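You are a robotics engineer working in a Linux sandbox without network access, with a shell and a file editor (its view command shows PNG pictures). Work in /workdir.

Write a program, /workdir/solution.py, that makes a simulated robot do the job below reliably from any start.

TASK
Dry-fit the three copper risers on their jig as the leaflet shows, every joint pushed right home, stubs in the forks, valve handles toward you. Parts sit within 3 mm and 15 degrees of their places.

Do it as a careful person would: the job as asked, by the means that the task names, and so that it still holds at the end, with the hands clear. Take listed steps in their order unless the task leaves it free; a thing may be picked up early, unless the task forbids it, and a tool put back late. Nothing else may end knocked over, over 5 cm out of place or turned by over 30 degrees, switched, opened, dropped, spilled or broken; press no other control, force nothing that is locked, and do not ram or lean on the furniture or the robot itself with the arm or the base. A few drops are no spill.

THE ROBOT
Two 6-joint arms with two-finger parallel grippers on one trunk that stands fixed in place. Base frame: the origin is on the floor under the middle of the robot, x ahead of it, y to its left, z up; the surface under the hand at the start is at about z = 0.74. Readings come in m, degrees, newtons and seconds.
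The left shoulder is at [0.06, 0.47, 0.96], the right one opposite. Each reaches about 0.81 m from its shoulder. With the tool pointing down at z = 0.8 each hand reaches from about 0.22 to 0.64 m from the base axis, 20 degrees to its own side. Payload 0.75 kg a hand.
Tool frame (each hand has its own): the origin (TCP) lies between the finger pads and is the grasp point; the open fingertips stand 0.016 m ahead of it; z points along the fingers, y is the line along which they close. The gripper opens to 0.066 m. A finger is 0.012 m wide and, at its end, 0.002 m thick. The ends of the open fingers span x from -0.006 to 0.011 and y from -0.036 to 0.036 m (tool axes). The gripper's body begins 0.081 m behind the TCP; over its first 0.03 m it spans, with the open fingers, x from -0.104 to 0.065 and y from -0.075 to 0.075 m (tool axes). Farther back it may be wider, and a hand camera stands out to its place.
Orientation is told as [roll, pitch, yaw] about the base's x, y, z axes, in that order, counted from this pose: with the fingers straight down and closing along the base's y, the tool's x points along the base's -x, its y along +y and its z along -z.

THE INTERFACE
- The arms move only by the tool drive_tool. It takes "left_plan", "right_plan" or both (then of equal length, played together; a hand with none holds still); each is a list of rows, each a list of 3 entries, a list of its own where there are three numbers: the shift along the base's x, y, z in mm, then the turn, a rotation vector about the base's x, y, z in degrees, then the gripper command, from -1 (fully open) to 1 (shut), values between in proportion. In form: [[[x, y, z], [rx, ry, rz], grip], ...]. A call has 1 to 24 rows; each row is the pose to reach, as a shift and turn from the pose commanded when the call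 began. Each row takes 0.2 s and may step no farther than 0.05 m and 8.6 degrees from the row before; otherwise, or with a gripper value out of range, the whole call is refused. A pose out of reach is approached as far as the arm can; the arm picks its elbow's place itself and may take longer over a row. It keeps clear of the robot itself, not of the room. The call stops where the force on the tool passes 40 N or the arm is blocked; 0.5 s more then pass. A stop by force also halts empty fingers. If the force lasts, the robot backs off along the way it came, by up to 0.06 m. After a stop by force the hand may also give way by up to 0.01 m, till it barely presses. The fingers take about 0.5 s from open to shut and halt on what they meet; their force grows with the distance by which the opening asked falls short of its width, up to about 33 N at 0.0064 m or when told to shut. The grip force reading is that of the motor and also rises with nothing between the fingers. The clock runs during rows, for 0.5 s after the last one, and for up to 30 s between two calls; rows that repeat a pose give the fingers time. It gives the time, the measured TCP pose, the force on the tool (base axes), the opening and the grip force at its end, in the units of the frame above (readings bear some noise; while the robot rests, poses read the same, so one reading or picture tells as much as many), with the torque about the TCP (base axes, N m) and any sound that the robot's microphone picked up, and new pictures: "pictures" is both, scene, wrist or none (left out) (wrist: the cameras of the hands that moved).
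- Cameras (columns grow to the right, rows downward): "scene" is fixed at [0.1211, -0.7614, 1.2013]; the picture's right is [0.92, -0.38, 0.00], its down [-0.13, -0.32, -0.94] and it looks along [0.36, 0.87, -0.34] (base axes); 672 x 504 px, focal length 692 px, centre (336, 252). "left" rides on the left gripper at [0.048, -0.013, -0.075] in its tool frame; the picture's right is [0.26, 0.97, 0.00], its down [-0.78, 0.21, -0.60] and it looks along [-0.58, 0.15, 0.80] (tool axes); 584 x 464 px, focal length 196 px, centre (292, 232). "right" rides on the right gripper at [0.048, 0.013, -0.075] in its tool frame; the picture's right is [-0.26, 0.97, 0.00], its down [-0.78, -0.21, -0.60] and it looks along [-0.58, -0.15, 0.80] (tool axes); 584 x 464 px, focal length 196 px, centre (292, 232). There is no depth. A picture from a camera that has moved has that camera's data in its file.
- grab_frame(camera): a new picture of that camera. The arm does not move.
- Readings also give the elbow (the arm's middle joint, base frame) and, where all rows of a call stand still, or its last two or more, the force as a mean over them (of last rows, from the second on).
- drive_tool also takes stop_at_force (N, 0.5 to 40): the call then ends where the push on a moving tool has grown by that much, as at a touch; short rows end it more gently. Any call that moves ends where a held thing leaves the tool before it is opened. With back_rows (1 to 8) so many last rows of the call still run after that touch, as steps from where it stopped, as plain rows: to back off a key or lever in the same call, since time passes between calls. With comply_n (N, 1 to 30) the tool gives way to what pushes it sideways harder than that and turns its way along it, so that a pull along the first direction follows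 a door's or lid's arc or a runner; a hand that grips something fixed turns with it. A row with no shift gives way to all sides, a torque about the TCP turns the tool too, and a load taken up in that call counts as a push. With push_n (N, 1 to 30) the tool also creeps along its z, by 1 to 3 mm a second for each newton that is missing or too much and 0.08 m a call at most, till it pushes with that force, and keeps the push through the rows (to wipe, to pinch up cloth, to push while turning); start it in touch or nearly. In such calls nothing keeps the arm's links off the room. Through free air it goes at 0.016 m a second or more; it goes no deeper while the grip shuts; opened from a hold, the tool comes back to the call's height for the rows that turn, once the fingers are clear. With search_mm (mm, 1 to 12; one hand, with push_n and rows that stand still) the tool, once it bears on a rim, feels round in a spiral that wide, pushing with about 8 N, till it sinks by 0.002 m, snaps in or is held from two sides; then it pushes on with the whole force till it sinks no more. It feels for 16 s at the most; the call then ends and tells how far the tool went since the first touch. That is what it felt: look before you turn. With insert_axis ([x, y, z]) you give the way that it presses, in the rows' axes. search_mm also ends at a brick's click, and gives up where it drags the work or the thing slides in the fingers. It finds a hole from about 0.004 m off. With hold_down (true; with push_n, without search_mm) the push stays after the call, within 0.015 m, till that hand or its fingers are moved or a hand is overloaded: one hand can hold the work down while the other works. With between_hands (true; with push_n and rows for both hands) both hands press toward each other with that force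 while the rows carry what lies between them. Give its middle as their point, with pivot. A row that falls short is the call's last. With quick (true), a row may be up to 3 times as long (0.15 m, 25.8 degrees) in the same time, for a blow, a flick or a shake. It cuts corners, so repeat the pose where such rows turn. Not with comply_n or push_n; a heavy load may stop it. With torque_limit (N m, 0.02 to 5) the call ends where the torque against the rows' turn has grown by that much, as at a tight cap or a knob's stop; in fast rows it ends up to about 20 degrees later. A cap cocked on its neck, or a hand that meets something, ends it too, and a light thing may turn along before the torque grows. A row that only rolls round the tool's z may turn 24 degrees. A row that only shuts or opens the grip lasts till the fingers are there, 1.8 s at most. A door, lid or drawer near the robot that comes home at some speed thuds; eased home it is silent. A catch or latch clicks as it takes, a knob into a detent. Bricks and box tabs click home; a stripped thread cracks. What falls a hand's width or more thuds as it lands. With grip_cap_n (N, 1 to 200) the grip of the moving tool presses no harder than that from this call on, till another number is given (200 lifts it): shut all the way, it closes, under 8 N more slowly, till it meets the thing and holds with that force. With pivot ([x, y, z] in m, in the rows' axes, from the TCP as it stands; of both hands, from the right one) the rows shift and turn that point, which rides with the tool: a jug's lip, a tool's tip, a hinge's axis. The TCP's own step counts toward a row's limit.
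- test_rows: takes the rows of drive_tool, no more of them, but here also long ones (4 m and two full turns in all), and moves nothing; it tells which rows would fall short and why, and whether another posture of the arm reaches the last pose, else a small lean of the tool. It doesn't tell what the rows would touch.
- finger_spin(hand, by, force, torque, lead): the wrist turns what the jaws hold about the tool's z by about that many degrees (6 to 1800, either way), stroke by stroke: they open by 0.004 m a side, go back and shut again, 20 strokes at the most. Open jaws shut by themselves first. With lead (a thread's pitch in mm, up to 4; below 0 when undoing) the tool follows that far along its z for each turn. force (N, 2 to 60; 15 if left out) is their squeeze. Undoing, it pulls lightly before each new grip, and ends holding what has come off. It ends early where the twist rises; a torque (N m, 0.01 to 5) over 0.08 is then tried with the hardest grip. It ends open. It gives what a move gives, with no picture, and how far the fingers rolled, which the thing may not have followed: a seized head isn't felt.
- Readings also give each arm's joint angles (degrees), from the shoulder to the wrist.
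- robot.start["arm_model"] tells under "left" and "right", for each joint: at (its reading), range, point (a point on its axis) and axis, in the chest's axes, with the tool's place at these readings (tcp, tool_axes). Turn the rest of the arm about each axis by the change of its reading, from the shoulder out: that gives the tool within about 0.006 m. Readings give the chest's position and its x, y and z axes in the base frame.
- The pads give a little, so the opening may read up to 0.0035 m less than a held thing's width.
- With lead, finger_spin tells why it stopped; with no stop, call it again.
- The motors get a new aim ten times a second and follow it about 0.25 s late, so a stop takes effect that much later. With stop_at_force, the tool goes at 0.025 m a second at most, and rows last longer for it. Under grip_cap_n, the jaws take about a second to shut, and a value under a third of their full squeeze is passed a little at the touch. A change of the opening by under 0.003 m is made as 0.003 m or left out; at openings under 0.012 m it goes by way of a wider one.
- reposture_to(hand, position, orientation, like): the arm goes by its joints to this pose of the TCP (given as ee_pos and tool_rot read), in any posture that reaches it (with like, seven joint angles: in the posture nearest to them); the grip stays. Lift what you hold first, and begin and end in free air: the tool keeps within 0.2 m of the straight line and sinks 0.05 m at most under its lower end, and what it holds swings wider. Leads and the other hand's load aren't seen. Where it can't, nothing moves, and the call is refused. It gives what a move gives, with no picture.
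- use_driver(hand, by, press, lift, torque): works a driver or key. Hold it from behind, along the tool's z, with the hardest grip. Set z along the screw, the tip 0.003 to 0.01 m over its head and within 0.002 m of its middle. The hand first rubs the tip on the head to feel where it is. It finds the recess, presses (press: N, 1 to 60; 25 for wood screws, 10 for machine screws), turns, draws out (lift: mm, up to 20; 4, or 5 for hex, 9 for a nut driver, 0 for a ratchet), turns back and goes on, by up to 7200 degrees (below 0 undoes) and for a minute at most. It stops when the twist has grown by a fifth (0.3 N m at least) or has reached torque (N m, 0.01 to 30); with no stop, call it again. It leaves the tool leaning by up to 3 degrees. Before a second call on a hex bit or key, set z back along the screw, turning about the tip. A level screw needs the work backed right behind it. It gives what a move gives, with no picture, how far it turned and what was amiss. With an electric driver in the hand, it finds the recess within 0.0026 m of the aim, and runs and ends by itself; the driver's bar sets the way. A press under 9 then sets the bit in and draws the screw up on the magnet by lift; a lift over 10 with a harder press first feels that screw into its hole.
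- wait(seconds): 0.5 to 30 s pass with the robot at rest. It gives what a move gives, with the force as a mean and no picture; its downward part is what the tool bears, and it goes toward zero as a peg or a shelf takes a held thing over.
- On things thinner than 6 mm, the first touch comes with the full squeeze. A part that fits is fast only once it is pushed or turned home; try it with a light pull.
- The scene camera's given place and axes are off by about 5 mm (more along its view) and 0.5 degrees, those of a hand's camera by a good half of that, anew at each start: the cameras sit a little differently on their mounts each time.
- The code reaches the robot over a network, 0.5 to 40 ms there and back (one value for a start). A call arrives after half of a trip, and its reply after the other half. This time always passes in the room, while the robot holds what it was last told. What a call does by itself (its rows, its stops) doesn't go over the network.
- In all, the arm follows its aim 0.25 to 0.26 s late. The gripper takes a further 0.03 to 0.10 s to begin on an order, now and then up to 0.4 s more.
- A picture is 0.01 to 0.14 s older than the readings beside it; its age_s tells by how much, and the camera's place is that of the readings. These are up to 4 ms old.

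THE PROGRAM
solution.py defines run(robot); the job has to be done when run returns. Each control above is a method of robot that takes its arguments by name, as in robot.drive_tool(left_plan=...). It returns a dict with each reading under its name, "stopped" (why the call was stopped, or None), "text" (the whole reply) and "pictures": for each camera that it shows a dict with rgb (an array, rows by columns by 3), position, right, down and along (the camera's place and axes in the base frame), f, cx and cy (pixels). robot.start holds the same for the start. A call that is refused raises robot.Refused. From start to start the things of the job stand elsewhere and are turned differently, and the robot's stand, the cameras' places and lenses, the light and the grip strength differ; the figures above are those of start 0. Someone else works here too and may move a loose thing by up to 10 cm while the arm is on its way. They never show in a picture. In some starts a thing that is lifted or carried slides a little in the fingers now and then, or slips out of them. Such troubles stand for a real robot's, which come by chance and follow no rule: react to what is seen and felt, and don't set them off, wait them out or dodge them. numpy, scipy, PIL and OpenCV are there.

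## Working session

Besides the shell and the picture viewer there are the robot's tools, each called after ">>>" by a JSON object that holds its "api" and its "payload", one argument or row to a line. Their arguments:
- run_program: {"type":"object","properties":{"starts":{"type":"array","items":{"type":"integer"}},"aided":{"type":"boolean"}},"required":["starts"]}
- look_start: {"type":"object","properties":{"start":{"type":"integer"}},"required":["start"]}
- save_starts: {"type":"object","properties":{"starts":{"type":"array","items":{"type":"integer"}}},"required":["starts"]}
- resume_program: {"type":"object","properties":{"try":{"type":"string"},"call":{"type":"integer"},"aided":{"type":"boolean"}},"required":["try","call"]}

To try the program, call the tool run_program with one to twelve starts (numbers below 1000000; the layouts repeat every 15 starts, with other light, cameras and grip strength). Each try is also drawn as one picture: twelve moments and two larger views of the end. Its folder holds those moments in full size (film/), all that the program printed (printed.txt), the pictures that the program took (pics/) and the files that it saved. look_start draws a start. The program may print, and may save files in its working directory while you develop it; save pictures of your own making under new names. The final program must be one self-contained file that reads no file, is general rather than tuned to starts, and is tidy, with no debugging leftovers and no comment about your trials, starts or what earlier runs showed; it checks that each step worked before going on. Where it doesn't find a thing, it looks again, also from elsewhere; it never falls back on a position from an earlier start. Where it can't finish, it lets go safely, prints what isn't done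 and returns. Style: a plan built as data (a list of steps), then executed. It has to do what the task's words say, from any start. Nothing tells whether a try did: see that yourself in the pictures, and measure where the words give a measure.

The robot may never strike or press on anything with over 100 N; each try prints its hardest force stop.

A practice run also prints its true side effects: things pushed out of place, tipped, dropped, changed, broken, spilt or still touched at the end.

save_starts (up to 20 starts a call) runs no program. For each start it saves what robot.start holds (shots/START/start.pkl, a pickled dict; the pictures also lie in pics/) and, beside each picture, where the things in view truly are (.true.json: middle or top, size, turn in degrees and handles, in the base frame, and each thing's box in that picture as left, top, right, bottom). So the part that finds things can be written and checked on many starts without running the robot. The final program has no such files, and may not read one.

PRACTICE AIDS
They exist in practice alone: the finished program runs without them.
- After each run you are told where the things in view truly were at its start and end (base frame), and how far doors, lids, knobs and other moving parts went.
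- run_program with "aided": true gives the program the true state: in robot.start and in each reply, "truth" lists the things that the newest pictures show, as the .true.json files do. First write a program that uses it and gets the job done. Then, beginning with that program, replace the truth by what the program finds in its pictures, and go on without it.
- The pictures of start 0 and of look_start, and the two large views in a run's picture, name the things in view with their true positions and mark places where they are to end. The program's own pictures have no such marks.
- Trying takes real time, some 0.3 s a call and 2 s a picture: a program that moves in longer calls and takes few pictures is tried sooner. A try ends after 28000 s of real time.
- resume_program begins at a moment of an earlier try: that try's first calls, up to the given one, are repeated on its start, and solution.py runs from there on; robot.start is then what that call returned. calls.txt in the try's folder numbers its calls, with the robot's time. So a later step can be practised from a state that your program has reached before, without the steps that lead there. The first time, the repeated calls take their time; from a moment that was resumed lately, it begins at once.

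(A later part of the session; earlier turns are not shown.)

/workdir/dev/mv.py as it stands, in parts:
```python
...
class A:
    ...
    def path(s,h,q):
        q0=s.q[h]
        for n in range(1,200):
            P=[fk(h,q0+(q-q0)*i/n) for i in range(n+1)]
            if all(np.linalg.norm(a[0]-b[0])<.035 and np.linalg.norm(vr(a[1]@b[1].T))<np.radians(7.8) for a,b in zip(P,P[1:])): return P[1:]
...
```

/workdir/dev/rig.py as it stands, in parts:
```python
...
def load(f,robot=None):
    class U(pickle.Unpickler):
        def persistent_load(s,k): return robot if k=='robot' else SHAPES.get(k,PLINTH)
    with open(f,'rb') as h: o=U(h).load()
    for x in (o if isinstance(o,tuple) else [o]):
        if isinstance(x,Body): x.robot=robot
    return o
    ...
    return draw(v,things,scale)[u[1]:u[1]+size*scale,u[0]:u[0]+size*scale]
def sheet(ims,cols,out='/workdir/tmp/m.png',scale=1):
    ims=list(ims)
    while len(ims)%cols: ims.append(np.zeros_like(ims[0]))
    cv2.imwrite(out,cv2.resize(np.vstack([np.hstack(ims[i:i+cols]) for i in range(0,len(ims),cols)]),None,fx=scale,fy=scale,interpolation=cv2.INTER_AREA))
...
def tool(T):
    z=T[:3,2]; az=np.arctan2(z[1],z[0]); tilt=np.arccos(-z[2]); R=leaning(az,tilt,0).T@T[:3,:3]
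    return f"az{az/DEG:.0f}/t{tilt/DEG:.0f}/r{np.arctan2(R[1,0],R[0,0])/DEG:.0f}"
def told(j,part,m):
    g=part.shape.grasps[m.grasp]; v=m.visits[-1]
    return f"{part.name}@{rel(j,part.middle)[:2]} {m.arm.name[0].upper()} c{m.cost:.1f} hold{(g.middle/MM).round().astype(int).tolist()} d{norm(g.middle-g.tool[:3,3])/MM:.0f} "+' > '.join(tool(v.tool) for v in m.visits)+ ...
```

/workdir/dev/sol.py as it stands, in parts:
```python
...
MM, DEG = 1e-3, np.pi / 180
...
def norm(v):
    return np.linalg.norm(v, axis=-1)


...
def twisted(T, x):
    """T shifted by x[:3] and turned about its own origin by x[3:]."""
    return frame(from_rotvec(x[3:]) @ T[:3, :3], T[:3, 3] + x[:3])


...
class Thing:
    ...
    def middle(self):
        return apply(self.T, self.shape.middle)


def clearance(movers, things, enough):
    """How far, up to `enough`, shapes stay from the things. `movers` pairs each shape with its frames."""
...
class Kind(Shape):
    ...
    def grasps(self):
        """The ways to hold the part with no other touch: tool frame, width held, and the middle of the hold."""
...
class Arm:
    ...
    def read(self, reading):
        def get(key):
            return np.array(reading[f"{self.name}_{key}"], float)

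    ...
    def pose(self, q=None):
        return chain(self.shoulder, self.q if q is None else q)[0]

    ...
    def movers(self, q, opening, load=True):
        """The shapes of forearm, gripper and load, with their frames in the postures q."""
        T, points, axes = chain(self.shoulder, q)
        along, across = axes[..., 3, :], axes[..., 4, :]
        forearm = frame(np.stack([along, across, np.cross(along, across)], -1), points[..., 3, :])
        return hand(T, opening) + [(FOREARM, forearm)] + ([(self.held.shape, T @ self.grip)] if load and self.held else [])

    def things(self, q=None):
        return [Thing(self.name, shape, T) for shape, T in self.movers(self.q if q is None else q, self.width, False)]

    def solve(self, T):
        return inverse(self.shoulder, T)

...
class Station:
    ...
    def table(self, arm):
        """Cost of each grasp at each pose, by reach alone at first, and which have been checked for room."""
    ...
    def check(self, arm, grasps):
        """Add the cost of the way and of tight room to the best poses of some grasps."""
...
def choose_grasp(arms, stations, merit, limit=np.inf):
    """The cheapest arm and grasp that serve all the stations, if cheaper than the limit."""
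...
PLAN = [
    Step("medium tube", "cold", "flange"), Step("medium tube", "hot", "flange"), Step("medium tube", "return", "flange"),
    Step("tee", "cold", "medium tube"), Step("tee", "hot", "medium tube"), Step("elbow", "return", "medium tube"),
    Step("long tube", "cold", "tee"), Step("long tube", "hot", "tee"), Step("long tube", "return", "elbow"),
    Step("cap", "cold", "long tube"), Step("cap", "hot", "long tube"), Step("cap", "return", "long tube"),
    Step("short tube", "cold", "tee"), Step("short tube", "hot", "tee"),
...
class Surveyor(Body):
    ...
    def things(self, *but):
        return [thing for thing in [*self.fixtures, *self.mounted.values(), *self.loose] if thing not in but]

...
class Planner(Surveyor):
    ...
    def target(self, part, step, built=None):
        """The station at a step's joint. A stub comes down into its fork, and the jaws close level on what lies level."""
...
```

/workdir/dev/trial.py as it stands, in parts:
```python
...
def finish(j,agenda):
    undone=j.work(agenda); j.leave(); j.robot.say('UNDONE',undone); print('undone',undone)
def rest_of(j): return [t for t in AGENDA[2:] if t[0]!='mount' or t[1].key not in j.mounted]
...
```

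>>> {"api": "run_program", "payload": {
  "starts": [2,3,5,8,10,13],
  "aided": true
}}

```text
start 2: the program ran to its end; ended at 1757 s after 764 calls; force stops 0; side effects: none; picture: runs/040_start2/film.png
truly, at the start (base frame, m): medium cut tube middle [0.458, 0.272, 0.778], turned 90.0 degrees; medium cut tube middle [0.506, 0.318, 0.778], turned 90.0 degrees; medium cut tube middle [0.554, 0.272, 0.778], turned 90.0 degrees; bright copper tee middle [0.374, 0.252, 0.749], turned 175.0 degrees; bright copper tee middle [0.329, -0.097, 0.749], turned -178.0 degrees; bright copper elbow middle [0.385, 0.118, 0.749], turned 141.0 degrees; long cut tube middle [0.663, -0.114, 0.748], turned -20.0 degrees; bright end cap middle [0.447, 0.092, 0.747], turned -97.0 degrees; long cut tube middle [0.558, -0.094, 0.754], turned -178.0 degrees; bright end cap middle [0.473, 0.227, 0.747], turned -150.0 degrees; long cut tube middle [0.451, -0.081, 0.748], turned -17.0 degrees; bright end cap middle [0.335, -0.032, 0.747], turned 71.0 degrees; short cut tube middle [0.431, 0.177, 0.762], turned -96.0 degrees; short cut tube middle [0.471, 0.164, 0.762], turned 20.0 degrees; red-handled ball valve middle [0.434, 0.043, 0.765], turned 117.0 degrees; water hammer arrester middle [0.603, 0.232, 0.78], turned -126.0 degrees
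truly, at the end (base frame, m): medium cut tube middle [0.595, 0.18, 0.8], turned -4.0 degrees; medium cut tube middle [0.595, 0.1, 0.8], turned -35.0 degrees; medium cut tube middle [0.595, 0.02, 0.797], turned -107.0 degrees; bright copper tee middle [0.587, 0.18, 0.845], turned -90.0 degrees; bright copper tee middle [0.587, 0.1, 0.845], turned 93.0 degrees; bright copper elbow middle [0.35, 0.274, 0.749], turned 93.0 degrees; long cut tube middle [0.663, -0.114, 0.748], turned -20.0 degrees; bright end cap middle [0.447, 0.092, 0.747], turned -97.0 degrees; long cut tube middle [0.558, -0.094, 0.754], turned -178.0 degrees; bright end cap middle [0.375, 0.339, 0.747], turned 110.0 degrees; long cut tube middle [0.451, -0.081, 0.748], turned -17.0 degrees; bright end cap middle [0.335, -0.032, 0.747], turned 71.0 degrees; short cut tube middle [0.431, 0.177, 0.762], turned -96.0 degrees; short cut tube middle [0.471, 0.164, 0.762], turned 20.0 degrees; red-handled ball valve middle [0.327, 0.047, 0.752], turned 4.0 degrees; water hammer arrester middle [0.603, 0.232, 0.78], turned -126.0 degrees
Trouble: a elbow is not where it was.
Trouble: no elbow is to be found.
Trouble: no elbow is to be found.
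Trouble: a elbow is not where it was.
Trouble: no elbow is to be found.
Trouble: a elbow is not where it was.
Trouble: the elbow does not come to hand.
Trouble: the elbow does not come to hand.
undone [('mount', Step(part='elbow', riser='return', base='medium tube')), ('mount', Step(part='long tube', riser='cold', base='tee')), ('mount', Step(part='long tube', riser='hot', base='tee')), ('mount', Step(part='long tube', riser='return', base='elbow')), ('mount', Step(part='cap', riser='cold', base='long tube')), ('mount', Step(part='cap', riser='hot', base='long tube')), ('mount', Step(part='cap', riser='return', base='long tube')), ('mount', Step(part='short tube', riser='cold', base='tee')), ('mount', Step(part='short tube', riser='hot', base='tee')), ('mount', Step(part='blue valve', riser='cold', base='short tube')), ('mount', Step(part='red valve', riser='hot', base='short tube')), ('mount', Step(part='arrester', riser='cold', base='blue valve')), ('mount', Step(part='arrester', riser='hot', base='red valve')), ('review', Step(part='cap', riser='cold', base='long tube')), ('review', Step(part='cap', riser='hot', base='long tube')), ('review', Step(part='cap', riser='return', base='long tube')), ('review', Step(part='blue valve', riser='cold', base='short tube')), ('review', Step(part='red valve', riser='hot', base='short tube')), ('review', Step(part='arrester', riser='cold', base='blue valve')), ('review', Step(part='arrester', riser='hot', base='red valve'))]

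start 3: the program ran to its end; ended at 1994 s after 911 calls; force stops 0; side effects: none; picture: runs/040_start3/film.png
truly, at the start (base frame, m): medium cut tube middle [0.408, 0.122, 0.778], turned 90.0 degrees; medium cut tube middle [0.456, 0.168, 0.778], turned 90.0 degrees; medium cut tube middle [0.504, 0.122, 0.778], turned 90.0 degrees; bright copper tee middle [0.328, 0.077, 0.749], turned 174.0 degrees; bright copper tee middle [0.371, -0.265, 0.749], turned -176.0 degrees; bright copper elbow middle [0.407, -0.018, 0.749], turned 154.0 degrees; long cut tube middle [0.614, -0.269, 0.748], turned -14.0 degrees; bright end cap middle [0.275, 0.129, 0.747], turned 118.0 degrees; long cut tube middle [0.514, -0.245, 0.754], turned 35.0 degrees; bright end cap middle [0.266, -0.101, 0.747], turned -153.0 degrees; long cut tube middle [0.442, -0.24, 0.754], turned 0.0 degrees; bright end cap middle [0.305, -0.036, 0.747], turned 60.0 degrees; short cut tube middle [0.275, 0.228, 0.762], turned 177.0 degrees; short cut tube middle [0.309, -0.119, 0.762], turned 50.0 degrees; red-handled ball valve middle [0.443, -0.145, 0.765], turned 122.0 degrees; water hammer arrester middle [0.624, 0.128, 0.78], turned 161.0 degrees
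truly, at the end (base frame, m): medium cut tube middle [0.545, -0.049, 0.801], turned 131.0 degrees; medium cut tube middle [0.545, -0.13, 0.797], turned 101.0 degrees; medium cut tube middle [0.545, 0.03, 0.8], turned -4.0 degrees; bright copper tee middle [0.537, 0.03, 0.845], turned -90.0 degrees; bright copper tee middle [0.538, -0.049, 0.845], turned 92.0 degrees; bright copper elbow middle [0.535, -0.129, 0.837], turned 90.0 degrees; long cut tube middle [0.481, -0.129, 0.844], turned 2.0 degrees; long cut tube middle [0.485, 0.03, 0.845], turned 91.0 degrees; bright end cap middle [0.44, -0.129, 0.842], turned -86.0 degrees; long cut tube middle [0.486, -0.051, 0.845], turned 52.0 degrees; bright end cap middle [0.444, 0.029, 0.845], turned -88.0 degrees; short cut tube middle [0.545, 0.03, 0.879], turned 1.0 degrees; short cut tube middle [0.546, -0.048, 0.879], turned -42.0 degrees; red-handled ball valve middle [0.533, 0.031, 0.914], turned -89.0 degrees; water hammer arrester middle [0.543, 0.031, 0.966], turned 130.0 degrees; blue-handled ball valve middle [0.535, -0.048, 0.914], turned -88.0 degrees
undone [('refit', Step(part='arrester', riser='cold', base='blue valve'))]

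start 5: the program ran to its end; ended at 1971 s after 930 calls; force stops 0; side effects: none; picture: runs/040_start5/film.png
truly, at the start (base frame, m): medium cut tube middle [0.508, 0.222, 0.778], turned 90.0 degrees; medium cut tube middle [0.556, 0.268, 0.778], turned 90.0 degrees; medium cut tube middle [0.604, 0.222, 0.778], turned 90.0 degrees; bright copper tee middle [0.422, 0.128, 0.749], turned -142.0 degrees; bright copper tee middle [0.413, -0.131, 0.749], turned 177.0 degrees; bright copper elbow middle [0.478, 0.053, 0.749], turned 171.0 degrees; long cut tube middle [0.677, -0.165, 0.748], turned -11.0 degrees; bright end cap middle [0.517, 0.306, 0.747], turned 143.0 degrees; long cut tube middle [0.59, -0.14, 0.754], turned 0.0 degrees; bright end cap middle [0.423, -0.186, 0.747], turned -78.0 degrees; long cut tube middle [0.526, -0.142, 0.754], turned 14.0 degrees; bright end cap middle [0.445, -0.041, 0.747], turned -143.0 degrees; short cut tube middle [0.463, 0.326, 0.762], turned -16.0 degrees; short cut tube middle [0.42, 0.228, 0.762], turned -154.0 degrees; red-handled ball valve middle [0.479, -0.098, 0.765], turned 167.0 degrees; water hammer arrester middle [0.388, 0.335, 0.78], turned 104.0 degrees
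truly, at the end (base frame, m): medium cut tube middle [0.645, -0.031, 0.797], turned -14.0 degrees; medium cut tube middle [0.645, 0.05, 0.8], turned -17.0 degrees; medium cut tube middle [0.645, 0.13, 0.8], turned -13.0 degrees; bright copper tee middle [0.637, 0.13, 0.845], turned -90.0 degrees; bright copper tee middle [0.637, 0.05, 0.845], turned -91.0 degrees; bright copper elbow middle [0.636, -0.031, 0.836], turned 89.0 degrees; long cut tube middle [0.583, -0.03, 0.844], turned 87.0 degrees; bright end cap middle [0.544, 0.129, 0.845], turned 91.0 degrees; long cut tube middle [0.585, 0.129, 0.845], turned -98.0 degrees; bright end cap middle [0.542, -0.029, 0.843], turned -96.0 degrees; long cut tube middle [0.585, 0.05, 0.845], turned -90.0 degrees; bright end cap middle [0.544, 0.05, 0.845], turned 90.0 degrees; short cut tube middle [0.645, 0.05, 0.879], turned -137.0 degrees; short cut tube middle [0.645, 0.13, 0.879], turned -177.0 degrees; red-handled ball valve middle [0.633, 0.13, 0.914], turned -90.0 degrees; water hammer arrester middle [0.644, 0.049, 0.966], turned 176.0 degrees
Trouble: a medium tube is not where it was.
Trouble: a cap is not where it was.
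Trouble: the left arm finds no clear way.
undone []

start 8: the program ran to its end; ended at 2288 s after 1052 calls; force stops 0; side effects: none; picture: runs/040_start8/film.png
truly, at the start (base frame, m): medium cut tube middle [0.408, 0.172, 0.778], turned 90.0 degrees; medium cut tube middle [0.456, 0.218, 0.778], turned 90.0 degrees; medium cut tube middle [0.504, 0.172, 0.778], turned 90.0 degrees; bright copper tee middle [0.295, 0.241, 0.749], turned -175.0 degrees; bright copper tee middle [0.319, -0.192, 0.749], turned -177.0 degrees; bright copper elbow middle [0.336, -0.022, 0.749], turned 147.0 degrees; long cut tube middle [0.586, -0.196, 0.748], turned 2.0 degrees; bright end cap middle [0.283, 0.171, 0.747], turned 38.0 degrees; long cut tube middle [0.518, -0.189, 0.754], turned -11.0 degrees; bright end cap middle [0.622, -0.09, 0.747], turned 131.0 degrees; long cut tube middle [0.4, -0.199, 0.748], turned 2.0 degrees; bright end cap middle [0.42, -0.059, 0.747], turned -59.0 degrees; short cut tube middle [0.668, 0.288, 0.762], turned -8.0 degrees; short cut tube middle [0.617, 0.013, 0.762], turned 169.0 degrees; red-handled ball valve middle [0.278, -0.086, 0.765], turned -14.0 degrees; water hammer arrester middle [0.421, 0.094, 0.78], turned 136.0 degrees
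truly, at the end (base frame, m): medium cut tube middle [0.545, 0.0, 0.8], turned 0.0 degrees; medium cut tube middle [0.545, 0.08, 0.8], turned -16.0 degrees; medium cut tube middle [0.545, -0.08, 0.797], turned 101.0 degrees; bright copper tee middle [0.537, 0.0, 0.845], turned -91.0 degrees; bright copper tee middle [0.537, 0.08, 0.845], turned 90.0 degrees; bright copper elbow middle [0.535, -0.08, 0.835], turned 91.0 degrees; long cut tube middle [0.485, 0.08, 0.845], turned -75.0 degrees; bright end cap middle [0.444, 0.08, 0.845], turned 90.0 degrees; long cut tube middle [0.401, -0.001, 0.748], turned -60.0 degrees; bright end cap middle [0.437, -0.109, 0.747], turned -34.0 degrees; long cut tube middle [0.485, 0.001, 0.845], turned 90.0 degrees; bright end cap middle [0.443, 0.001, 0.845], turned 89.0 degrees; short cut tube middle [0.545, 0.079, 0.879], turned -66.0 degrees; short cut tube middle [0.545, 0.0, 0.879], turned -143.0 degrees; red-handled ball valve middle [0.534, 0.079, 0.914], turned -89.0 degrees; water hammer arrester middle [0.545, 0.0, 0.966], turned 82.0 degrees
Trouble: a long tube is not where it was.
undone [('refit', Step(part='cap', riser='return', base='long tube'))]

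start 10: the program ran to its end; ended at 2118 s after 980 calls; force stops 0; side effects: none; picture: runs/040_start10/film.png
truly, at the start (base frame, m): medium cut tube middle [0.408, 0.172, 0.778], turned 90.0 degrees; medium cut tube middle [0.456, 0.218, 0.778], turned 90.0 degrees; medium cut tube middle [0.504, 0.172, 0.778], turned 90.0 degrees; bright copper tee middle [0.323, 0.186, 0.749], turned -166.0 degrees; bright copper tee middle [0.293, -0.088, 0.749], turned 159.0 degrees; bright copper elbow middle [0.368, 0.044, 0.749], turned 170.0 degrees; long cut tube middle [0.617, -0.162, 0.748], turned -4.0 degrees; bright end cap middle [0.259, 0.216, 0.747], turned 112.0 degrees; long cut tube middle [0.469, -0.183, 0.754], turned 0.0 degrees; bright end cap middle [0.308, -0.154, 0.747], turned -162.0 degrees; long cut tube middle [0.442, -0.19, 0.754], turned 0.0 degrees; bright end cap middle [0.359, 0.292, 0.747], turned 17.0 degrees; short cut tube middle [0.304, 0.119, 0.762], turned 176.0 degrees; short cut tube middle [0.396, -0.109, 0.762], turned -68.0 degrees; red-handled ball valve middle [0.364, -0.177, 0.765], turned -138.0 degrees; water hammer arrester middle [0.452, -0.024, 0.78], turned -139.0 degrees
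truly, at the end (base frame, m): medium cut tube middle [0.545, 0.0, 0.8], turned 7.0 degrees; medium cut tube middle [0.545, 0.08, 0.8], turned -15.0 degrees; medium cut tube middle [0.545, -0.08, 0.797], turned 162.0 degrees; bright copper tee middle [0.537, 0.08, 0.845], turned -89.0 degrees; bright copper tee middle [0.537, 0.0, 0.845], turned 89.0 degrees; bright copper elbow middle [0.534, -0.079, 0.838], turned 90.0 degrees; long cut tube middle [0.485, 0.0, 0.845], turned 90.0 degrees; bright end cap middle [0.443, 0.079, 0.845], turned 91.0 degrees; long cut tube middle [0.48, -0.079, 0.844], turned 97.0 degrees; bright end cap middle [0.439, -0.08, 0.841], turned 90.0 degrees; long cut tube middle [0.485, 0.079, 0.845], turned 91.0 degrees; bright end cap middle [0.444, 0.0, 0.845], turned 90.0 degrees; short cut tube middle [0.545, 0.0, 0.879], turned -100.0 degrees; short cut tube middle [0.545, 0.08, 0.879], turned -116.0 degrees; red-handled ball valve middle [0.533, 0.08, 0.914], turned -91.0 degrees; water hammer arrester middle [0.543, 0.08, 0.966], turned -63.0 degrees
Trouble: the left arm finds no clear way.
Trouble: a long tube is not where it was.
Trouble: a cap is not where it was.
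Trouble: the right arm finds no clear way.
Trouble: the right arm finds no clear way.
Trouble: the right arm finds no clear way.
Trouble: the right arm finds no clear way.
Trouble: the right arm finds no clear way.
Trouble: the right arm finds no clear way.
undone []

start 13: the program ran to its end; ended at 2070 s after 802 calls; force stops 0; side effects: none; picture: runs/040_start13/film.png
truly, at the start (base frame, m): medium cut tube middle [0.458, 0.172, 0.778], turned 90.0 degrees; medium cut tube middle [0.506, 0.218, 0.778], turned 90.0 degrees; medium cut tube middle [0.554, 0.172, 0.778], turned 90.0 degrees; bright copper tee middle [0.346, 0.2, 0.749], turned -167.0 degrees; bright copper tee middle [0.341, -0.194, 0.749], turned 152.0 degrees; bright copper elbow middle [0.435, 0.024, 0.749], turned 132.0 degrees; long cut tube middle [0.632, -0.205, 0.748], turned -8.0 degrees; bright end cap middle [0.409, 0.222, 0.747], turned -89.0 degrees; long cut tube middle [0.54, -0.19, 0.754], turned 0.0 degrees; bright end cap middle [0.392, -0.03, 0.747], turned 126.0 degrees; long cut tube middle [0.492, -0.19, 0.754], turned 0.0 degrees; bright end cap middle [0.33, -0.123, 0.747], turned -115.0 degrees; short cut tube middle [0.467, 0.092, 0.762], turned 131.0 degrees; short cut tube middle [0.353, -0.067, 0.762], turned -70.0 degrees; red-handled ball valve middle [0.442, -0.103, 0.765], turned 82.0 degrees; water hammer arrester middle [0.674, 0.233, 0.78], turned 109.0 degrees
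truly, at the end (base frame, m): medium cut tube middle [0.576, -0.016, 0.781], turned 156.0 degrees; medium cut tube middle [0.595, 0.08, 0.8], turned -56.0 degrees; medium cut tube middle [0.595, -0.08, 0.797], turned -88.0 degrees; bright copper tee middle [0.587, 0.08, 0.845], turned -87.0 degrees; bright copper tee middle [0.437, 0.022, 0.749], turned 94.0 degrees; bright copper elbow middle [0.585, -0.08, 0.835], turned 91.0 degrees; long cut tube middle [0.632, -0.205, 0.748], turned -8.0 degrees; bright end cap middle [0.409, 0.222, 0.747], turned -89.0 degrees; long cut tube middle [0.441, -0.031, 0.748], turned 5.0 degrees; bright end cap middle [0.392, -0.03, 0.747], turned 126.0 degrees; long cut tube middle [0.492, -0.19, 0.754], turned 0.0 degrees; bright end cap middle [0.33, -0.123, 0.747], turned -115.0 degrees; short cut tube middle [0.467, 0.092, 0.762], turned 131.0 degrees; short cut tube middle [0.353, -0.067, 0.762], turned -70.0 degrees; red-handled ball valve middle [0.442, -0.103, 0.765], turned 82.0 degrees; water hammer arrester middle [0.674, 0.233, 0.78], turned 109.0 degrees
Trouble: the right arm cannot follow a straight line there.
Trouble: stopped in row 5 (right hand): the held thing left the tool; the commanded pose is now the measured one.
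Trouble: the left arm finds no clear way.
Trouble: no medium tube is to be found.
Trouble: a medium tube is not where it was.
Trouble: no medium tube is to be found.
Trouble: a medium tube is not where it was.
Trouble: a medium tube is not where it was.
Trouble: a medium tube is not where it was.
Trouble: a medium tube is not where it was.
undone [('mount', Step(part='medium tube', riser='cold', base='flange')), ('review', Step(part='medium tube', riser='cold', base='flange')), ('refit', Step(part='tee', riser='cold', base='medium tube')), ('mount', Step(part='long tube', riser='cold', base='tee')), ('mount', Step(part='long tube', riser='hot', base='tee')), ('mount', Step(part='long tube', riser='return', base='elbow')), ('mount', Step(part='cap', riser='cold', base='long tube')), ('mount', Step(part='cap', riser='hot', base='long tube')), ('mount', Step(part='cap', riser='return', base='long tube')), ('mount', Step(part='short tube', riser='cold', base='tee')), ('mount', Step(part='short tube', riser='hot', base='tee')), ('mount', Step(part='blue valve', riser='cold', base='short tube')), ('mount', Step(part='red valve', riser='hot', base='short tube')), ('mount', Step(part='arrester', riser='cold', base='blue valve')), ('mount', Step(part='arrester', riser='hot', base='red valve')), ('review', Step(part='cap', riser='cold', base='long tube')), ('review', Step(part='cap', riser='hot', base='long tube')), ('review', Step(part='cap', riser='return', base='long tube')), ('review', Step(part='blue valve', riser='cold', base='short tube')), ('review', Step(part='red valve', riser='hot', base='short tube')), ('review', Step(part='arrester', riser='cold', base='blue valve')), ('review', Step(part='arrester', riser='hot', base='red valve'))]
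```

```bash
cd /workdir; sed -i "s/j.robot.say('UNDONE',undone); print('undone',undone)/undone=[' '.join(map(str,t)) for t in undone]; j.robot.say('UNDONE',undone); print('undone',len(undone),undone[:3])/" dev/trial.py; for s in 2 3 5 8 10 13; do grep '==' runs/040_start$s/exp.txt | tail -1; done; grep -v '   hover\|   push\|  meas\|  watch' runs/040_start2/exp.txt | cut -c1-170 | awk 'NR<110'
```

```text
[763 1856s] == recovered, missing [] clock 1752 cpu 234 mem 433
[909 2306s] == recovered, missing [] clock 1987 cpu 264 mem 456
[928 2294s] == recovered, missing [] clock 1964 cpu 208 mem 523
[1050 2786s] == recovered, missing [] clock 2280 cpu 338 mem 526
[978 2627s] == recovered, missing [] clock 2107 cpu 359 mem 487
[801 2329s] == recovered, missing [] clock 2065 cpu 374 mem 520
[68 173s] search done, missing [] ['cap[450, 88, 745]', 'shor[436, 173, 761]', 'shor[476, 160, 760]', 'tee[379, 249, 747]', 'elbo[389, 115, 746]', 'cap[478, 223, 745]', '
[68 173s] == survey jig [599.3   93.87 756.49] missing [] clock 162 cpu 16 mem 433
[68 187s] take cap@[-123, 128] L c5.3 hold[0, 0, 11] d8 az118/t0/r18 > az103/t0/r104 STAGE[-220, 240, -11]
[71 194s]   sight True 0.70 [-0.8 -0.3 -0.6] [ 0. -0. -0.] [477.2 222.3 745.8] cap(473,227,747 t0 y-150)
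[74 201s]   width 0.0164
[80 218s]   set down
[80 249s] take medium tube@[-89, 219] L c7.1 hold[0, 0, 45] d12 az40/t40/r0 > az-85/t40/r-0
[83 269s]   sight True 0.85 [-0.4  0.3 -0.3] [0. 0. 0.] [512.4 314.3 776.6] medi(506,318,778 t0 y90)
[86 275s]   width 0.0146
[110 325s]   fault None 0.74 0.78 flan[0.1 -0.1 0.2|-0 -0 0] medi[0.0 0.2 -0.3|1 0 0] rel -0.5 medi(595,100,800 t0 y-35)
[110 325s] == mount cold medium tube -> [] clock 270 cpu 51 mem 433
[110 335s] take medium tube@[-137, 173] L c4.4 hold[0, 0, 45] d2 az10/t40/r0 > az-85/t40/r-0
[116 354s]   sight True 0.85 [ 0.4 -0.2  0.2] [-0.  0.  0.] [464.5 268.4 776.9] medi(458,272,778 t0 y90)
[120 360s]   width 0.0146
[144 407s]   fault None 0.72 0.78 flan[0.0 0.1 -0.0|-0 -0 -0] medi[0.2 -0.1 -0.2|-0 1 0] rel -0.1 medi(595,180,800 t0 y-5)
[144 407s] == mount hot medium tube -> [] clock 343 cpu 64 mem 433
[144 423s] take medium tube@[-41, 173] L c5.7 hold[0, 0, 45] d2 az10/t50/r0 > az-141/t50/r-0 STAGE[-260, -60, 14]
[150 446s]   sight True 0.85 [ 1.   0.5 -0. ] [-0.  0.  0.] [561.4 267.8 776.3] medi(554,272,778 t0 y90)
[154 454s]   width 0.0146
[161 473s]   set down
[161 480s] take medium tube@[-260, -61] R c5.4 hold[0, 0, 31] d12 az119/t60/r-0 > az71/t60/r0
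[167 495s]   sight True 0.77 [0.4 0.1 1. ] [ 0. -0. -0.] [338.9  35.6 772. ] medi(337,39,772 t0 y-60)
[170 501s]   width 0.0146
[193 551s]   fault None 0.69 0.76 flan[0.2 -0.4 0.3|0 0 0] medi[0.3 -0.7 0.2|-1 0 -0] rel -0.1 medi(595,20,797 t0 y-107)
[193 551s] == mount return medium tube -> [] clock 466 cpu 91 mem 433
[193 554s] take tee@[-268, -198] L c5.3 hold[0, 0, 6] d12 az-88/t50/r0 > az169/t40/r180 STAGE[-270, 280, 7]
[198 569s]   sight True 0.81 [ 1.1 -0.8  0.1] [-0. -0. -0.] [ 330.  -102.   746.7] tee(329,-97,749 t90 y-178)
[204 581s]   width 0.0164
[210 599s]   set down
[210 599s] take tee@[-271, 280] L c3.7 hold[0, 0, 44] d2 az79/t60/r0 > az-0/t60/r0
[214 606s]   sight True 0.71 [-1.  -0.3 -0.9] [-1.  0.  1.] [330.1 376.5 763.9] tee(323,379,765 t180 y170)
[217 613s]   width 0.016
[238 658s]   fault None 0.59 0.68 medi[0.3 0.1 -0.0|-0 -0 0] tee[0.5 -0.3 -0.3|-1 0 4] rel -0.3 medi(595,100,800 t0 y-35) tee(587,100,845 t180 y93)
[238 658s] == mount cold tee -> [] clock 552 cpu 100 mem 433
[238 658s] take tee@[-221, 153] L c4.9 hold[0, 0, 44] d12 az85/t10/r-180 > az-91/t80/r-0
[243 669s]   sight True 0.78 [ 0.5 -0.5 -1. ] [-0.  0. -0.] [379.8 248.9 746.8] tee(374,252,749 t90 y175)
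[246 676s]   width 0.0164
[267 725s]   fault None 0.74 0.73 medi[0.1 -0.5 -0.3|-0 -0 0] tee[0.6 0.3 -0.7|-0 -0 -0] rel -0.3 medi(595,180,800 t0 y-4) tee(587,180,845 t0 y-90)
[267 725s] == mount hot tee -> [] clock 604 cpu 103 mem 433
[267 727s] take elbow@[-211, 18] L c21.0 hold[-22, 0, 28] d12 az28/t0/r-68 > az103/t0/r-66 STAGE[-250, -20, -10]
[273 745s]   sight True 0.73 [-0.7  0.6 -1. ] [-0.  0. -0.] [388.4 115.1 746.2] elbo(385,118,749 t90 y141)
[276 752s]   width 0.0166
[283 775s]   set down
[283 776s] take elbow@[-250, -21] L c21.0 hold[-22, 0, 28] d12 az103/t0/r-66 > az103/t0/r-66 STAGE[-250, -20, -10]
[286 779s]   sight False 0.05 [ 2.4 -2.3 -0.1] [0. 0. 2.] [350.7  73.3 747.1] elbo(378,90,754 t129 y-178)
[286 779s] RECOVER a elbow is not where it was ['work', 'mount', 'fetch', 'carry', 'take']
[340 950s] search done, missing ['elbow'] ['cap[450, 88, 745]', 'shor[436, 173, 761]', 'shor[476, 160, 760]', 'cap[381, 336, 747]', 'cap[336, -36, 745]', 'long[665, -122,
[340 950s] == recovered, missing ['elbow'] clock 817 cpu 136 mem 433
[340 950s] RECOVER no elbow is to be found ['work', 'mount', 'fetch', 'next_move']
[406 1142s] search done, missing ['elbow'] ['cap[450, 88, 745]', 'shor[436, 173, 761]', 'shor[476, 160, 760]', 'cap[381, 336, 747]', 'cap[336, -36, 745]', 'long[665, -122
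[406 1142s] == recovered, missing ['elbow'] clock 1002 cpu 164 mem 433
[406 1142s] RECOVER no elbow is to be found ['work', 'mount', 'fetch', 'next_move']
[430 1200s] search done, missing [] ['cap[450, 88, 745]', 'shor[436, 173, 761]', 'shor[476, 160, 760]', 'cap[381, 336, 747]', 'cap[336, -36, 745]', 'long[665, -122, 746]'
[430 1200s] == recovered, missing [] clock 1068 cpu 173 mem 433
[430 1201s] take elbow@[-216, -10] L c21.0 hold[-22, 0, 28] d12 az140/t0/r-173 > az103/t0/r-126 STAGE[-250, 170, -10]
[433 1207s]   sight True 0.55 [-1.   0.5  0.2] [-0.  0.  1.] [382.1  86.9 747.2] elbo(378,90,754 t129 y-178)
[437 1214s]   width 0.016
[443 1227s]   set down
[443 1228s] take elbow@[-251, 171] L c21.0 hold[-22, 0, 28] d12 az103/t0/r-126 > az103/t0/r-126 STAGE[-250, 170, -10]
[446 1231s]   sight False 0.25 [-2.2  0.4 -0. ] [ 0. -0. -2.] [348.3 268.1 747.9] elbo(339,278,754 t129 y117)
[446 1231s] RECOVER a elbow is not where it was ['work', 'mount', 'fetch', 'carry', 'take']
[497 1348s] search done, missing ['elbow'] ['cap[450, 88, 745]', 'shor[436, 173, 761]', 'shor[476, 160, 760]', 'cap[381, 336, 747]', 'cap[336, -36, 745]', 'long[665, -122
[497 1348s] == recovered, missing ['elbow'] clock 1237 cpu 196 mem 433
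[497 1348s] RECOVER no elbow is to be found ['work', 'mount', 'fetch', 'next_move']
[543 1465s] search done, missing [] ['cap[450, 88, 745]', 'shor[436, 173, 761]', 'shor[476, 160, 760]', 'cap[381, 336, 747]', 'cap[336, -36, 745]', 'long[665, -122, 746]'
[543 1465s] == recovered, missing [] clock 1360 cpu 213 mem 433
[543 1466s] take elbow@[-256, 176] L c21.0 hold[-22, 0, 28] d12 az74/t0/r-175 > az103/t0/r-126 STAGE[-250, 170, -10]
[546 1470s]   sight True 0.52 [ 0.9  1.  -0.1] [ 0.  0. -0.] [345.8 273.6 748.1] elbo(339,278,754 t129 y117)
[549 1475s]   width 0.0156
[555 1485s]   set down
[555 1486s] take elbow@[-250, 170] L c21.0 hold[-22, 0, 28] d12 az103/t0/r-126 > az103/t0/r-126 STAGE[-250, 170, -10]
[558 1489s]   sight False 0.28 [-0.   0.6 -0.5] [ 0. -0.  6.] [350.7 264.6 747.4] elbo(342,267,749 t90 y110)
[558 1489s] RECOVER a elbow is not where it was ['work', 'mount', 'fetch', 'carry', 'take']
[567 1507s] search done, missing [] ['cap[450, 88, 745]', 'shor[436, 173, 761]', 'shor[476, 160, 760]', 'cap[381, 336, 747]', 'cap[336, -36, 745]', 'long[665, -122, 746]'
[567 1507s] == recovered, missing [] clock 1409 cpu 217 mem 433
[567 1508s] take elbow@[-253, 168] L c21.0 hold[-22, 0, 28] d12 az109/t0/r-135 > az103/t0/r-126 STAGE[-250, 170, -10]
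[570 1513s]   sight True 0.74 [ 0.6 -0.6 -0.8] [-0. -0.  0.] [348.8 263.6 746.9] elbo(342,267,749 t90 y110)
[574 1520s]   width 0.0166
[580 1533s]   set down
[580 1533s] take elbow@[-250, 170] L c21.0 hold[-22, 0, 28] d12 az103/t0/r-126 > az103/t0/r-126 STAGE[-250, 170, -10]
[583 1536s]   sight True 0.72 [ 0.4  0.4 -1. ] [-0. -0.  1.] [351.5 267.1 746.8] elbo(345,271,749 t90 y96)
[587 1543s]   width 0.0166
[593 1554s]   set down
[593 1555s] take elbow@[-250, 170] L c21.0 hold[-22, 0, 28] d12 az103/t0/r-126 > az103/t0/r-126 STAGE[-250, 170, -10]
[596 1557s]   sight True 0.73 [-0.2 -0.2 -1.1] [-0. -0. -0.] [351.2 266.3 746.8] elbo(345,270,749 t90 y95)
[600 1565s]   width 0.0166
[606 1577s]   set down
[606 1578s] take elbow@[-250, 170] L c21.0 hold[-22, 0, 28] d12 az103/t0/r-126 > az103/t0/r-126 STAGE[-250, 170, -10]
[609 1580s]   sight True 0.74 [-0.1  1.  -1.1] [-0. -0.  1.] [350.8 266.7 746.8] elbo(345,270,749 t90 y96)
[612 1587s]   width 0.0166
[618 1598s]   set down
[618 1600s] take elbow@[-250, 170] L c21.0 hold[-22, 0, 28] d12 az103/t0/r-126 > az103/t0/r-126 STAGE[-250, 170, -10]
[621 1603s]   sight True 0.73 [ 0.7  0.3 -0.9] [-0. -0.  0.] [351.9 266.5 746.9] elbo(346,270,749 t90 y96)
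[624 1608s]   width 0.0166
[630 1618s]   set down
[630 1619s] take elbow@[-251, 170] L c21.0 hold[-22, 0, 28] d12 az103/t0/r-126 > az103/t0/r-126 STAGE[-250, 170, -10]
[633 1622s]   sight True 0.73 [ 0.1 -0.7 -1. ] [-0. -0. -0.] [350.6 266.  746.9] elbo(344,270,749 t90 y95)
[636 1628s]   width 0.0166
[642 1640s]   set down
[642 1640s] take elbow@[-250, 170] L c21.0 hold[-22, 0, 28] d12 az103/t0/r-126 > az103/t0/r-126 STAGE[-250, 170, -10]
[645 1644s]   sight True 0.73 [-0.1  0.7 -1. ] [-0. -0.  1.] [351.1 266.5 746.9] elbo(345,270,749 t90 y97)
[648 1650s]   width 0.0166
[654 1660s]   set down
[654 1661s] take elbow@[-251, 170] L c21.0 hold[-22, 0, 28] d12 az103/t0/r-126 > az103/t0/r-126 STAGE[-250, 170, -10]
[657 1665s]   sight True 0.72 [ 1.   0.3 -0.9] [-0. -0.  1.] [351.  266.5 747. ] elbo(344,270,749 t90 y96)
[660 1671s]   width 0.0166
[666 1682s]   set down
[666 1682s] RECOVER the elbow does not come to hand ['work', 'mount', 'fetch']
[666 1682s] == recovered, missing [] clock 1584 cpu 226 mem 433
```

```bash
cd /workdir; cat > tmp/cat.py <<'E'
import sys,cv2,numpy as np
W=int(sys.argv[1]); ims=[cv2.imread(f) for f in sys.argv[2:]]; H=min(i.shape[0] for i in ims); H=min(H,480)
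ims=[cv2.resize(i,None,fx=H/i.shape[0],fy=H/i.shape[0],interpolation=cv2.INTER_AREA) for i in ims]
for i,f in zip(ims,sys.argv[2:]): cv2.putText(i,f.split('/')[-1][:12],(5,20),0,.7,(255,255,255),2)
rows=[np.hstack(ims[i:i+W]) for i in range(0,len(ims),W)]; w=max(r.shape[1] for r in rows)
cv2.imwrite('/workdir/tmp/m.png',np.vstack([np.pad(r,((0,0),(0,w-r.shape[1]),(0,0))) for r in rows]))
E
cd runs/040_start2; python3 ../../tmp/cat.py 3 0273_s.jpg 0286_s.jpg 0433_s.jpg 0446_s.jpg 0546_s.jpg 0558_s.jpg; sed -n '274,286p' calls.txt
```

```text
274 629.7 s drive_tool
275 630.9 s drive_tool
276 633.6 s drive_tool
277 639.2 s drive_tool
278 644.1 s drive_tool
279 646.6 s drive_tool
280 649.0 s drive_tool
281 650.1 s drive_tool
282 651.2 s drive_tool
283 653.9 s drive_tool
284 655.7 s drive_tool
285 657.2 s drive_tool
286 657.3 s grab_frame
```

View /workdir/tmp/m.png

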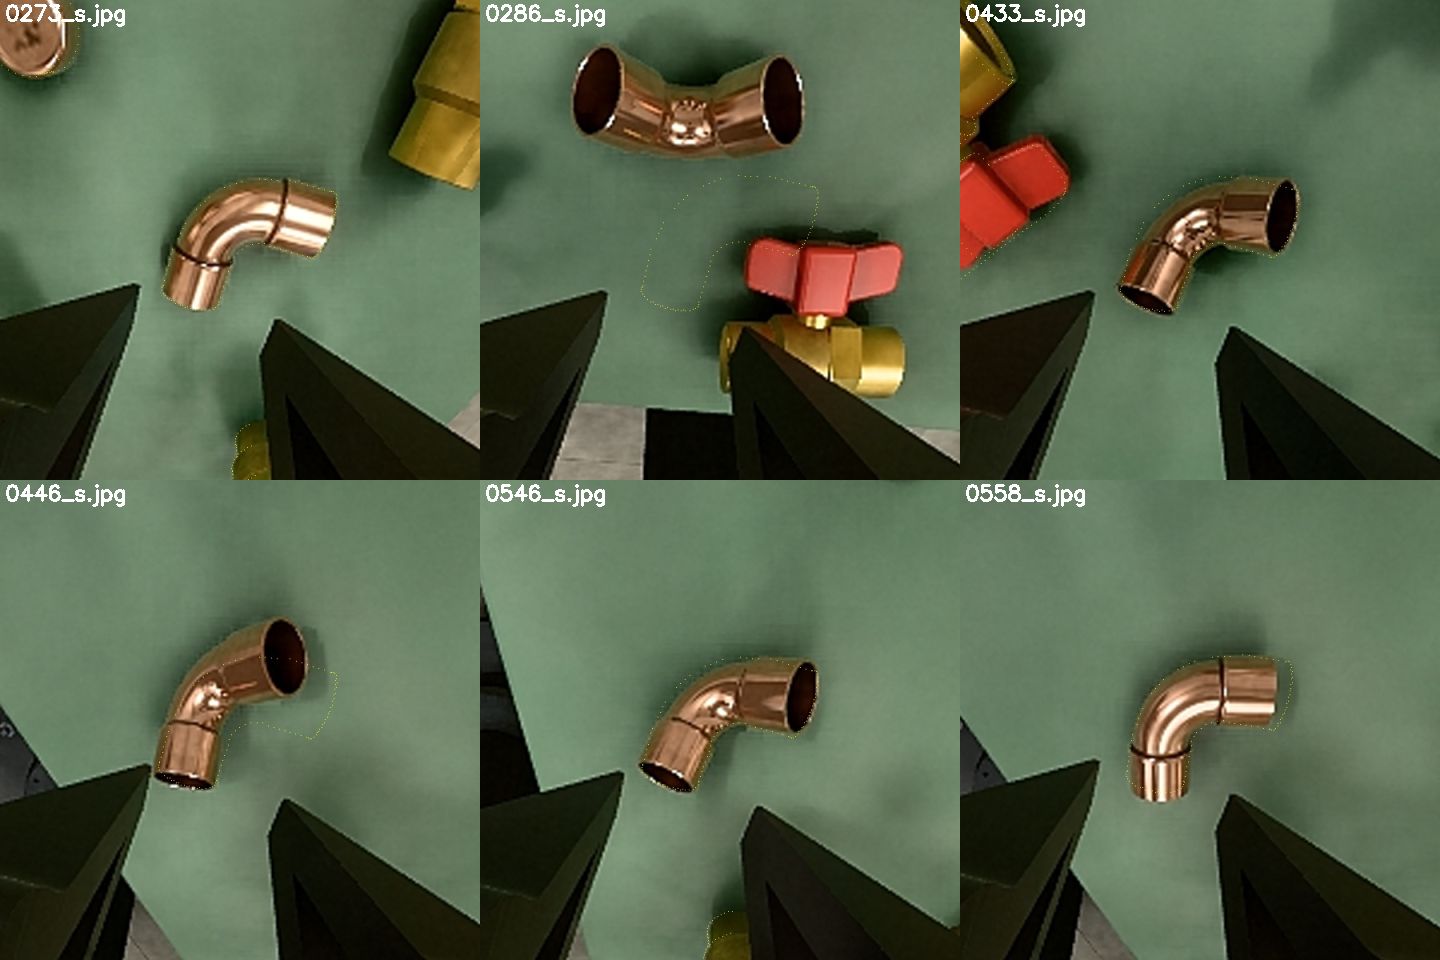

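```bash
cd /workdir; cat > tmp/tr.py <<'E'
"trace the jumps of things in the truth of a run"
import sys,pickle,numpy as np
for run in sys.argv[1:]:
    log=pickle.load(open(f'/workdir/runs/{run}/log.pkl','rb')); last={}
    print(run, [k for k in log[1][2]['truth'][0]] if log[1][2].get('truth') else '')
    for n,(name,k,r) in enumerate(log,1):
        for t in r.get('truth') or []:
            if any(w in t['name'] for w in ('valve','arrester')):
                c=np.array(t['centre']); key=t['name']
                if 'arrester' not in key and key in last and np.linalg.norm(c-last[key][1])>.01 and c[2]<.79: print(' ',key,last[key],'->',n,c,t['tilt'])
                last[key]=(n,c)
E
python3 tmp/tr.py 040_start2 | head; cat > tmp/m2.py <<'E'
import sys; sys.path.insert(0,'/workdir/dev')
from rig import *
j=load('/workdir/runs/040_start2/cp0267.pkl'); step=PLAN[5]
part=[p for p in j.loose if p.name=='elbow'][0]; kind=part.shape
tg=j.target(part,step)
for arm in j.arms:
    m=choose_grasp([arm],[tg],kind.joining); print(arm.name,m and told(j,part,m))
    cost,checked=tg.table(arm)
    for k in range(0,len(cost),200): tg.check(arm,np.arange(k,min(k+200,len(cost))))
    tot=cost[:,0]+kind.joining
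    flat=(kind.rests[0]@kind.grasps.tool)
    for g in np.argsort(tot)[:400:1]:
        if np.isfinite(tot[g]) and min(flat[g][2,2],(kind.rests[0]@kind.likenesses[1]@kind.grasps.tool[g])[2,2])<-0.25: print('  ',g,round(tot[g],1),(kind.grasps.middle[g]/MM).round(),tool(tg.poses[0]@kind.grasps.tool[g]),'flat',tool(flat[g]),'close',flat[g][2,1].round(2))
E
OMP_NUM_THREADS=1 python3 tmp/m2.py | head -50
```

```text
040_start2 ['name', 'centre', 'size', 'yaw', 'tilt', 'foot_top_z']
  red-handled ball valve (196, array([0.434, 0.043, 0.765])) -> 197 [0.352 0.06  0.764] 90
  red-handled ball valve (278, array([0.352, 0.06 , 0.764])) -> 279 [0.328 0.051 0.752] 90
left elbow@[-211, 18] L c7.9 hold[-22, 0, 28] d8 az-54/t35/r121
   2161 7.9 [-22.   0.  28.] az-54/t35/r121 flat az67/t62/r-101 close -0.87
   2160 8.1 [-22.   0.  28.] az-54/t35/r121 flat az67/t62/r-101 close -0.87
   2162 8.3 [-22.   0.  28.] az-54/t35/r121 flat az67/t62/r-101 close -0.87
   2958 8.4 [-22.   0.  28.] az-41/t41/r-49 flat az56/t64/r74 close 0.87
   2957 8.6 [-22.   0.  28.] az-41/t41/r-49 flat az56/t64/r74 close 0.87
   2954 8.9 [-22.   0.  28.] az-54/t35/r-59 flat az67/t62/r79 close 0.87
   2956 9.1 [-22.   0.  28.] az-41/t41/r-49 flat az56/t64/r74 close 0.87
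   2955 9.4 [-22.   0.  28.] az-54/t35/r-59 flat az67/t62/r79 close 0.87
   2159 9.5 [-22.   0.  28.] az-41/t41/r131 flat az56/t64/r-106 close -0.87
   2158 9.6 [-22.   0.  28.] az-41/t41/r131 flat az56/t64/r-106 close -0.87
   2953 9.7 [-22.   0.  28.] az-54/t35/r-59 flat az67/t62/r79 close 0.87
   2895 10.1 [-22.   0.  28.] az-51/t52/r-63 flat az51/t52/r63 close 0.71
   2157 10.3 [-22.   0.  28.] az-41/t41/r131 flat az56/t64/r-106 close -0.87
   2960 10.6 [-22.   0.  28.] az-31/t48/r-42 flat az46/t67/r70 close 0.87
   2893 10.7 [-22.   0.  28.] az-63/t48/r-71 flat az63/t48/r71 close 0.71
   2961 11.1 [-22.   0.  28.] az-31/t48/r-42 flat az46/t67/r70 close 0.87
   2894 11.4 [-22.   0.  28.] az-51/t52/r-63 flat az51/t52/r63 close 0.71
   2959 12.2 [-22.   0.  28.] az-31/t48/r-42 flat az46/t67/r70 close 0.87
   2892 12.2 [-22.   0.  28.] az-63/t48/r-71 flat az63/t48/r71 close 0.71
   2962 13.2 [-22.   0.  28.] az-23/t56/r-37 flat az36/t71/r66 close 0.87
   2156 13.4 [-22.   0.  28.] az-31/t48/r138 flat az46/t67/r-110 close -0.87
   2965 13.4 [-22.   0.  28.] az-17/t64/r-33 flat az27/t76/r63 close 0.87
   2155 13.6 [-22.   0.  28.] az-31/t48/r138 flat az46/t67/r-110 close -0.87
   2964 14.3 [-22.   0.  28.] az-17/t64/r-33 flat az27/t76/r63 close 0.87
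   2963 14.3 [-22.   0.  28.] az-23/t56/r-37 flat az36/t71/r66 close 0.87
   2104 14.8 [-22.   0.  28.] az-77/t46/r100 flat az76/t46/r-100 close -0.71
   2047 15.1 [-22.   0.  28.] az-57/t64/r106 flat az41/t41/r-131 close -0.5
   2048 15.5 [-22.   0.  28.] az-57/t64/r106 flat az41/t41/r-131 close -0.5
   2154 15.9 [-22.   0.  28.] az-31/t48/r138 flat az46/t67/r-110 close -0.87
   2891 16.5 [-22.   0.  28.] az-63/t48/r-71 flat az63/t48/r71 close 0.71
   2846 17.1 [-22.   0.  28.] az-18/t80/r-61 flat az10/t73/r32 close 0.5
   2889 17.1 [-22.   0.  28.] az-77/t46/r-80 flat az76/t46/r80 close 0.71
   2152 17.2 [-22.   0.  28.] az-23/t56/r143 flat az36/t71/r-114 close -0.87
   2165 17.5 [-22.   0.  28.] az-71/t31/r107 flat az78/t61/r-96 close -0.87
   2844 17.5 [-22.   0.  28.] az-27/t75/r-63 flat az16/t64/r34 close 0.5
   2042 17.6 [-22.   0.  28.] az-27/t75/r117 flat az16/t64/r-146 close -0.5
   2845 17.6 [-22.   0.  28.] az-27/t75/r-63 flat az16/t64/r34 close 0.5
   2093 17.7 [-22.   0.  28.] az-23/t69/r131 flat az22/t69/r-131 close -0.71
   1997 17.7 [-22.   0.  28.] az-60/t77/r98 flat az24/t33/r-152 close -0.26
   2847 17.7 [-22.   0.  28.] az-18/t80/r-61 flat az10/t73/r32 close 0.5
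   1995 17.8 [-22.   0.  28.] az-50/t78/r100 flat az17/t42/r-157 close -0.26
   2105 18.0 [-22.   0.  28.] az-77/t46/r100 flat az76/t46/r-100 close -0.71
   2840 18.0 [-22.   0.  28.] az-46/t67/r-70 flat az31/t48/r42 close 0.5
   1990 18.3 [-22.   0.  28.] az-30/t82/r103 flat az8/t61/r-163 close -0.26
   2153 18.4 [-22.   0.  28.] az-23/t56/r143 flat az36/t71/r-114 close -0.87
   2046 18.4 [-22.   0.  28.] az-46/t67/r110 flat az31/t48/r-138 close -0.5
   2092 18.6 [-22.   0.  28.] az-23/t69/r131 flat az22/t69/r-131 close -0.71
   2043 18.6 [-22.   0.  28.] az-37/t71/r114 flat az23/t56/r-143 close -0.5
   1991 18.6 [-22.   0.  28.] az-30/t82/r103 flat az8/t61/r-163 close -0.26
```

```bash
cd /workdir; cat > tmp/pa.py <<'E'
"clearance along logged calls: pa.py run cp lo hi"
import sys; sys.path.insert(0,'/workdir/dev')
from rig import *
run,cp,lo,hi=sys.argv[1],sys.argv[2],int(sys.argv[3]),int(sys.argv[4])
log=pickle.load(open(f'/workdir/runs/{run}/log.pkl','rb')); j=load(f'/workdir/runs/{run}/cp{int(cp):04d}.pkl')
for n in range(lo,hi+1):
    name,k,r=log[n-1]; prev=next(x[2] for x in log[n-2::-1] if 'left_ee_pos' in x[2])
    print(n,name,list(k),r.get('stopped'),r.get('clock'))
    for arm in j.arms:
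        if arm.name+'_plan' in k:
            arm.held=None; arm.read(prev); A=arm.pose(); rows=k[arm.name+'_plan']
            T=np.array([twisted(A,np.r_[np.array(a)*MM,np.array(b)*DEG]) for a,b,_ in rows]); q=arm.solve(T)
            mv=arm.movers(np.nan_to_num(q),arm.width)
            res={f'{t.name}{(t.middle/MM).round().astype(int).tolist()}':clearance(mv,[t],30*MM) for t in j.things()}
            print('   ',arm.name,(A[:3,3]/MM).round(),'->',(T[-1,:3,3]/MM).round(),r[arm.name+'_ee_pos'],len(rows),{a:(round(b.min()/MM),int(b.argmin())) for a,b in res.items() if b.min()<22*MM})
E
OMP_NUM_THREADS=1 python3 tmp/pa.py 040_start2 193 194 198; OMP_NUM_THREADS=1 python3 tmp/pa.py 040_start2 267 277 280
```

```text
194 drive_tool ['right_plan'] None 474.3
    right [582. -28. 823.] -> [ 365. -460. 1106.] [0.3787, -0.4616, 1.1285] 24 {'jig[577, 94, 794]': (19, 0)}
195 drive_tool ['right_plan'] None 475.2
    right [ 377. -471. 1127.] -> [ 377. -471. 1127.] [0.3787, -0.4616, 1.1285] 2 {}
196 drive_tool ['left_plan'] None 476.1
    left [592.  64. 865.] -> [592.  64. 865.] [0.5936, 0.0794, 0.8629] 2 {'jig[577, 94, 794]': (17, 0)}
197 drive_tool ['left_plan'] None 481.9
    left [592.  64. 865.] -> [340. -54. 785.] [0.3413, -0.0365, 0.7854] 23 {'jig[577, 94, 794]': (12, 5), 'cap[336, -36, 745]': (16, 18), 'tee[329, -101, 746]': (19, 18), 'red valve[438, 38, 763]': (15, 18)}
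198 grab_frame ['camera'] None None
277 drive_tool ['left_plan'] None 639.2
    left [396. 128. 803.] -> [355. 105. 835.] [0.3586, 0.113, 0.8452] 24 {}
278 drive_tool ['left_plan'] None 644.1
    left [361. 103. 844.] -> [345.  87. 812.] [0.3395, 0.0987, 0.8076] 22 {}
279 drive_tool ['left_plan'] None 646.6
    left [341.  89. 806.] -> [342.  88. 766.] [0.3387, 0.0967, 0.7677] 10 {'bench[693, 93, 717]': (3, 5), 'plinth[-47, 0, 420]': (17, 5), 'elbow[389, 115, 746]': (19, 9)}
280 drive_tool ['left_plan'] None 649.0
    left [340.  87. 766.] -> [338.  91. 749.] [0.3381, 0.0975, 0.762] 9 {'bench[693, 93, 717]': (-6, 6), 'plinth[-47, 0, 420]': (17, 6), 'elbow[389, 115, 746]': (17, 6)}
```

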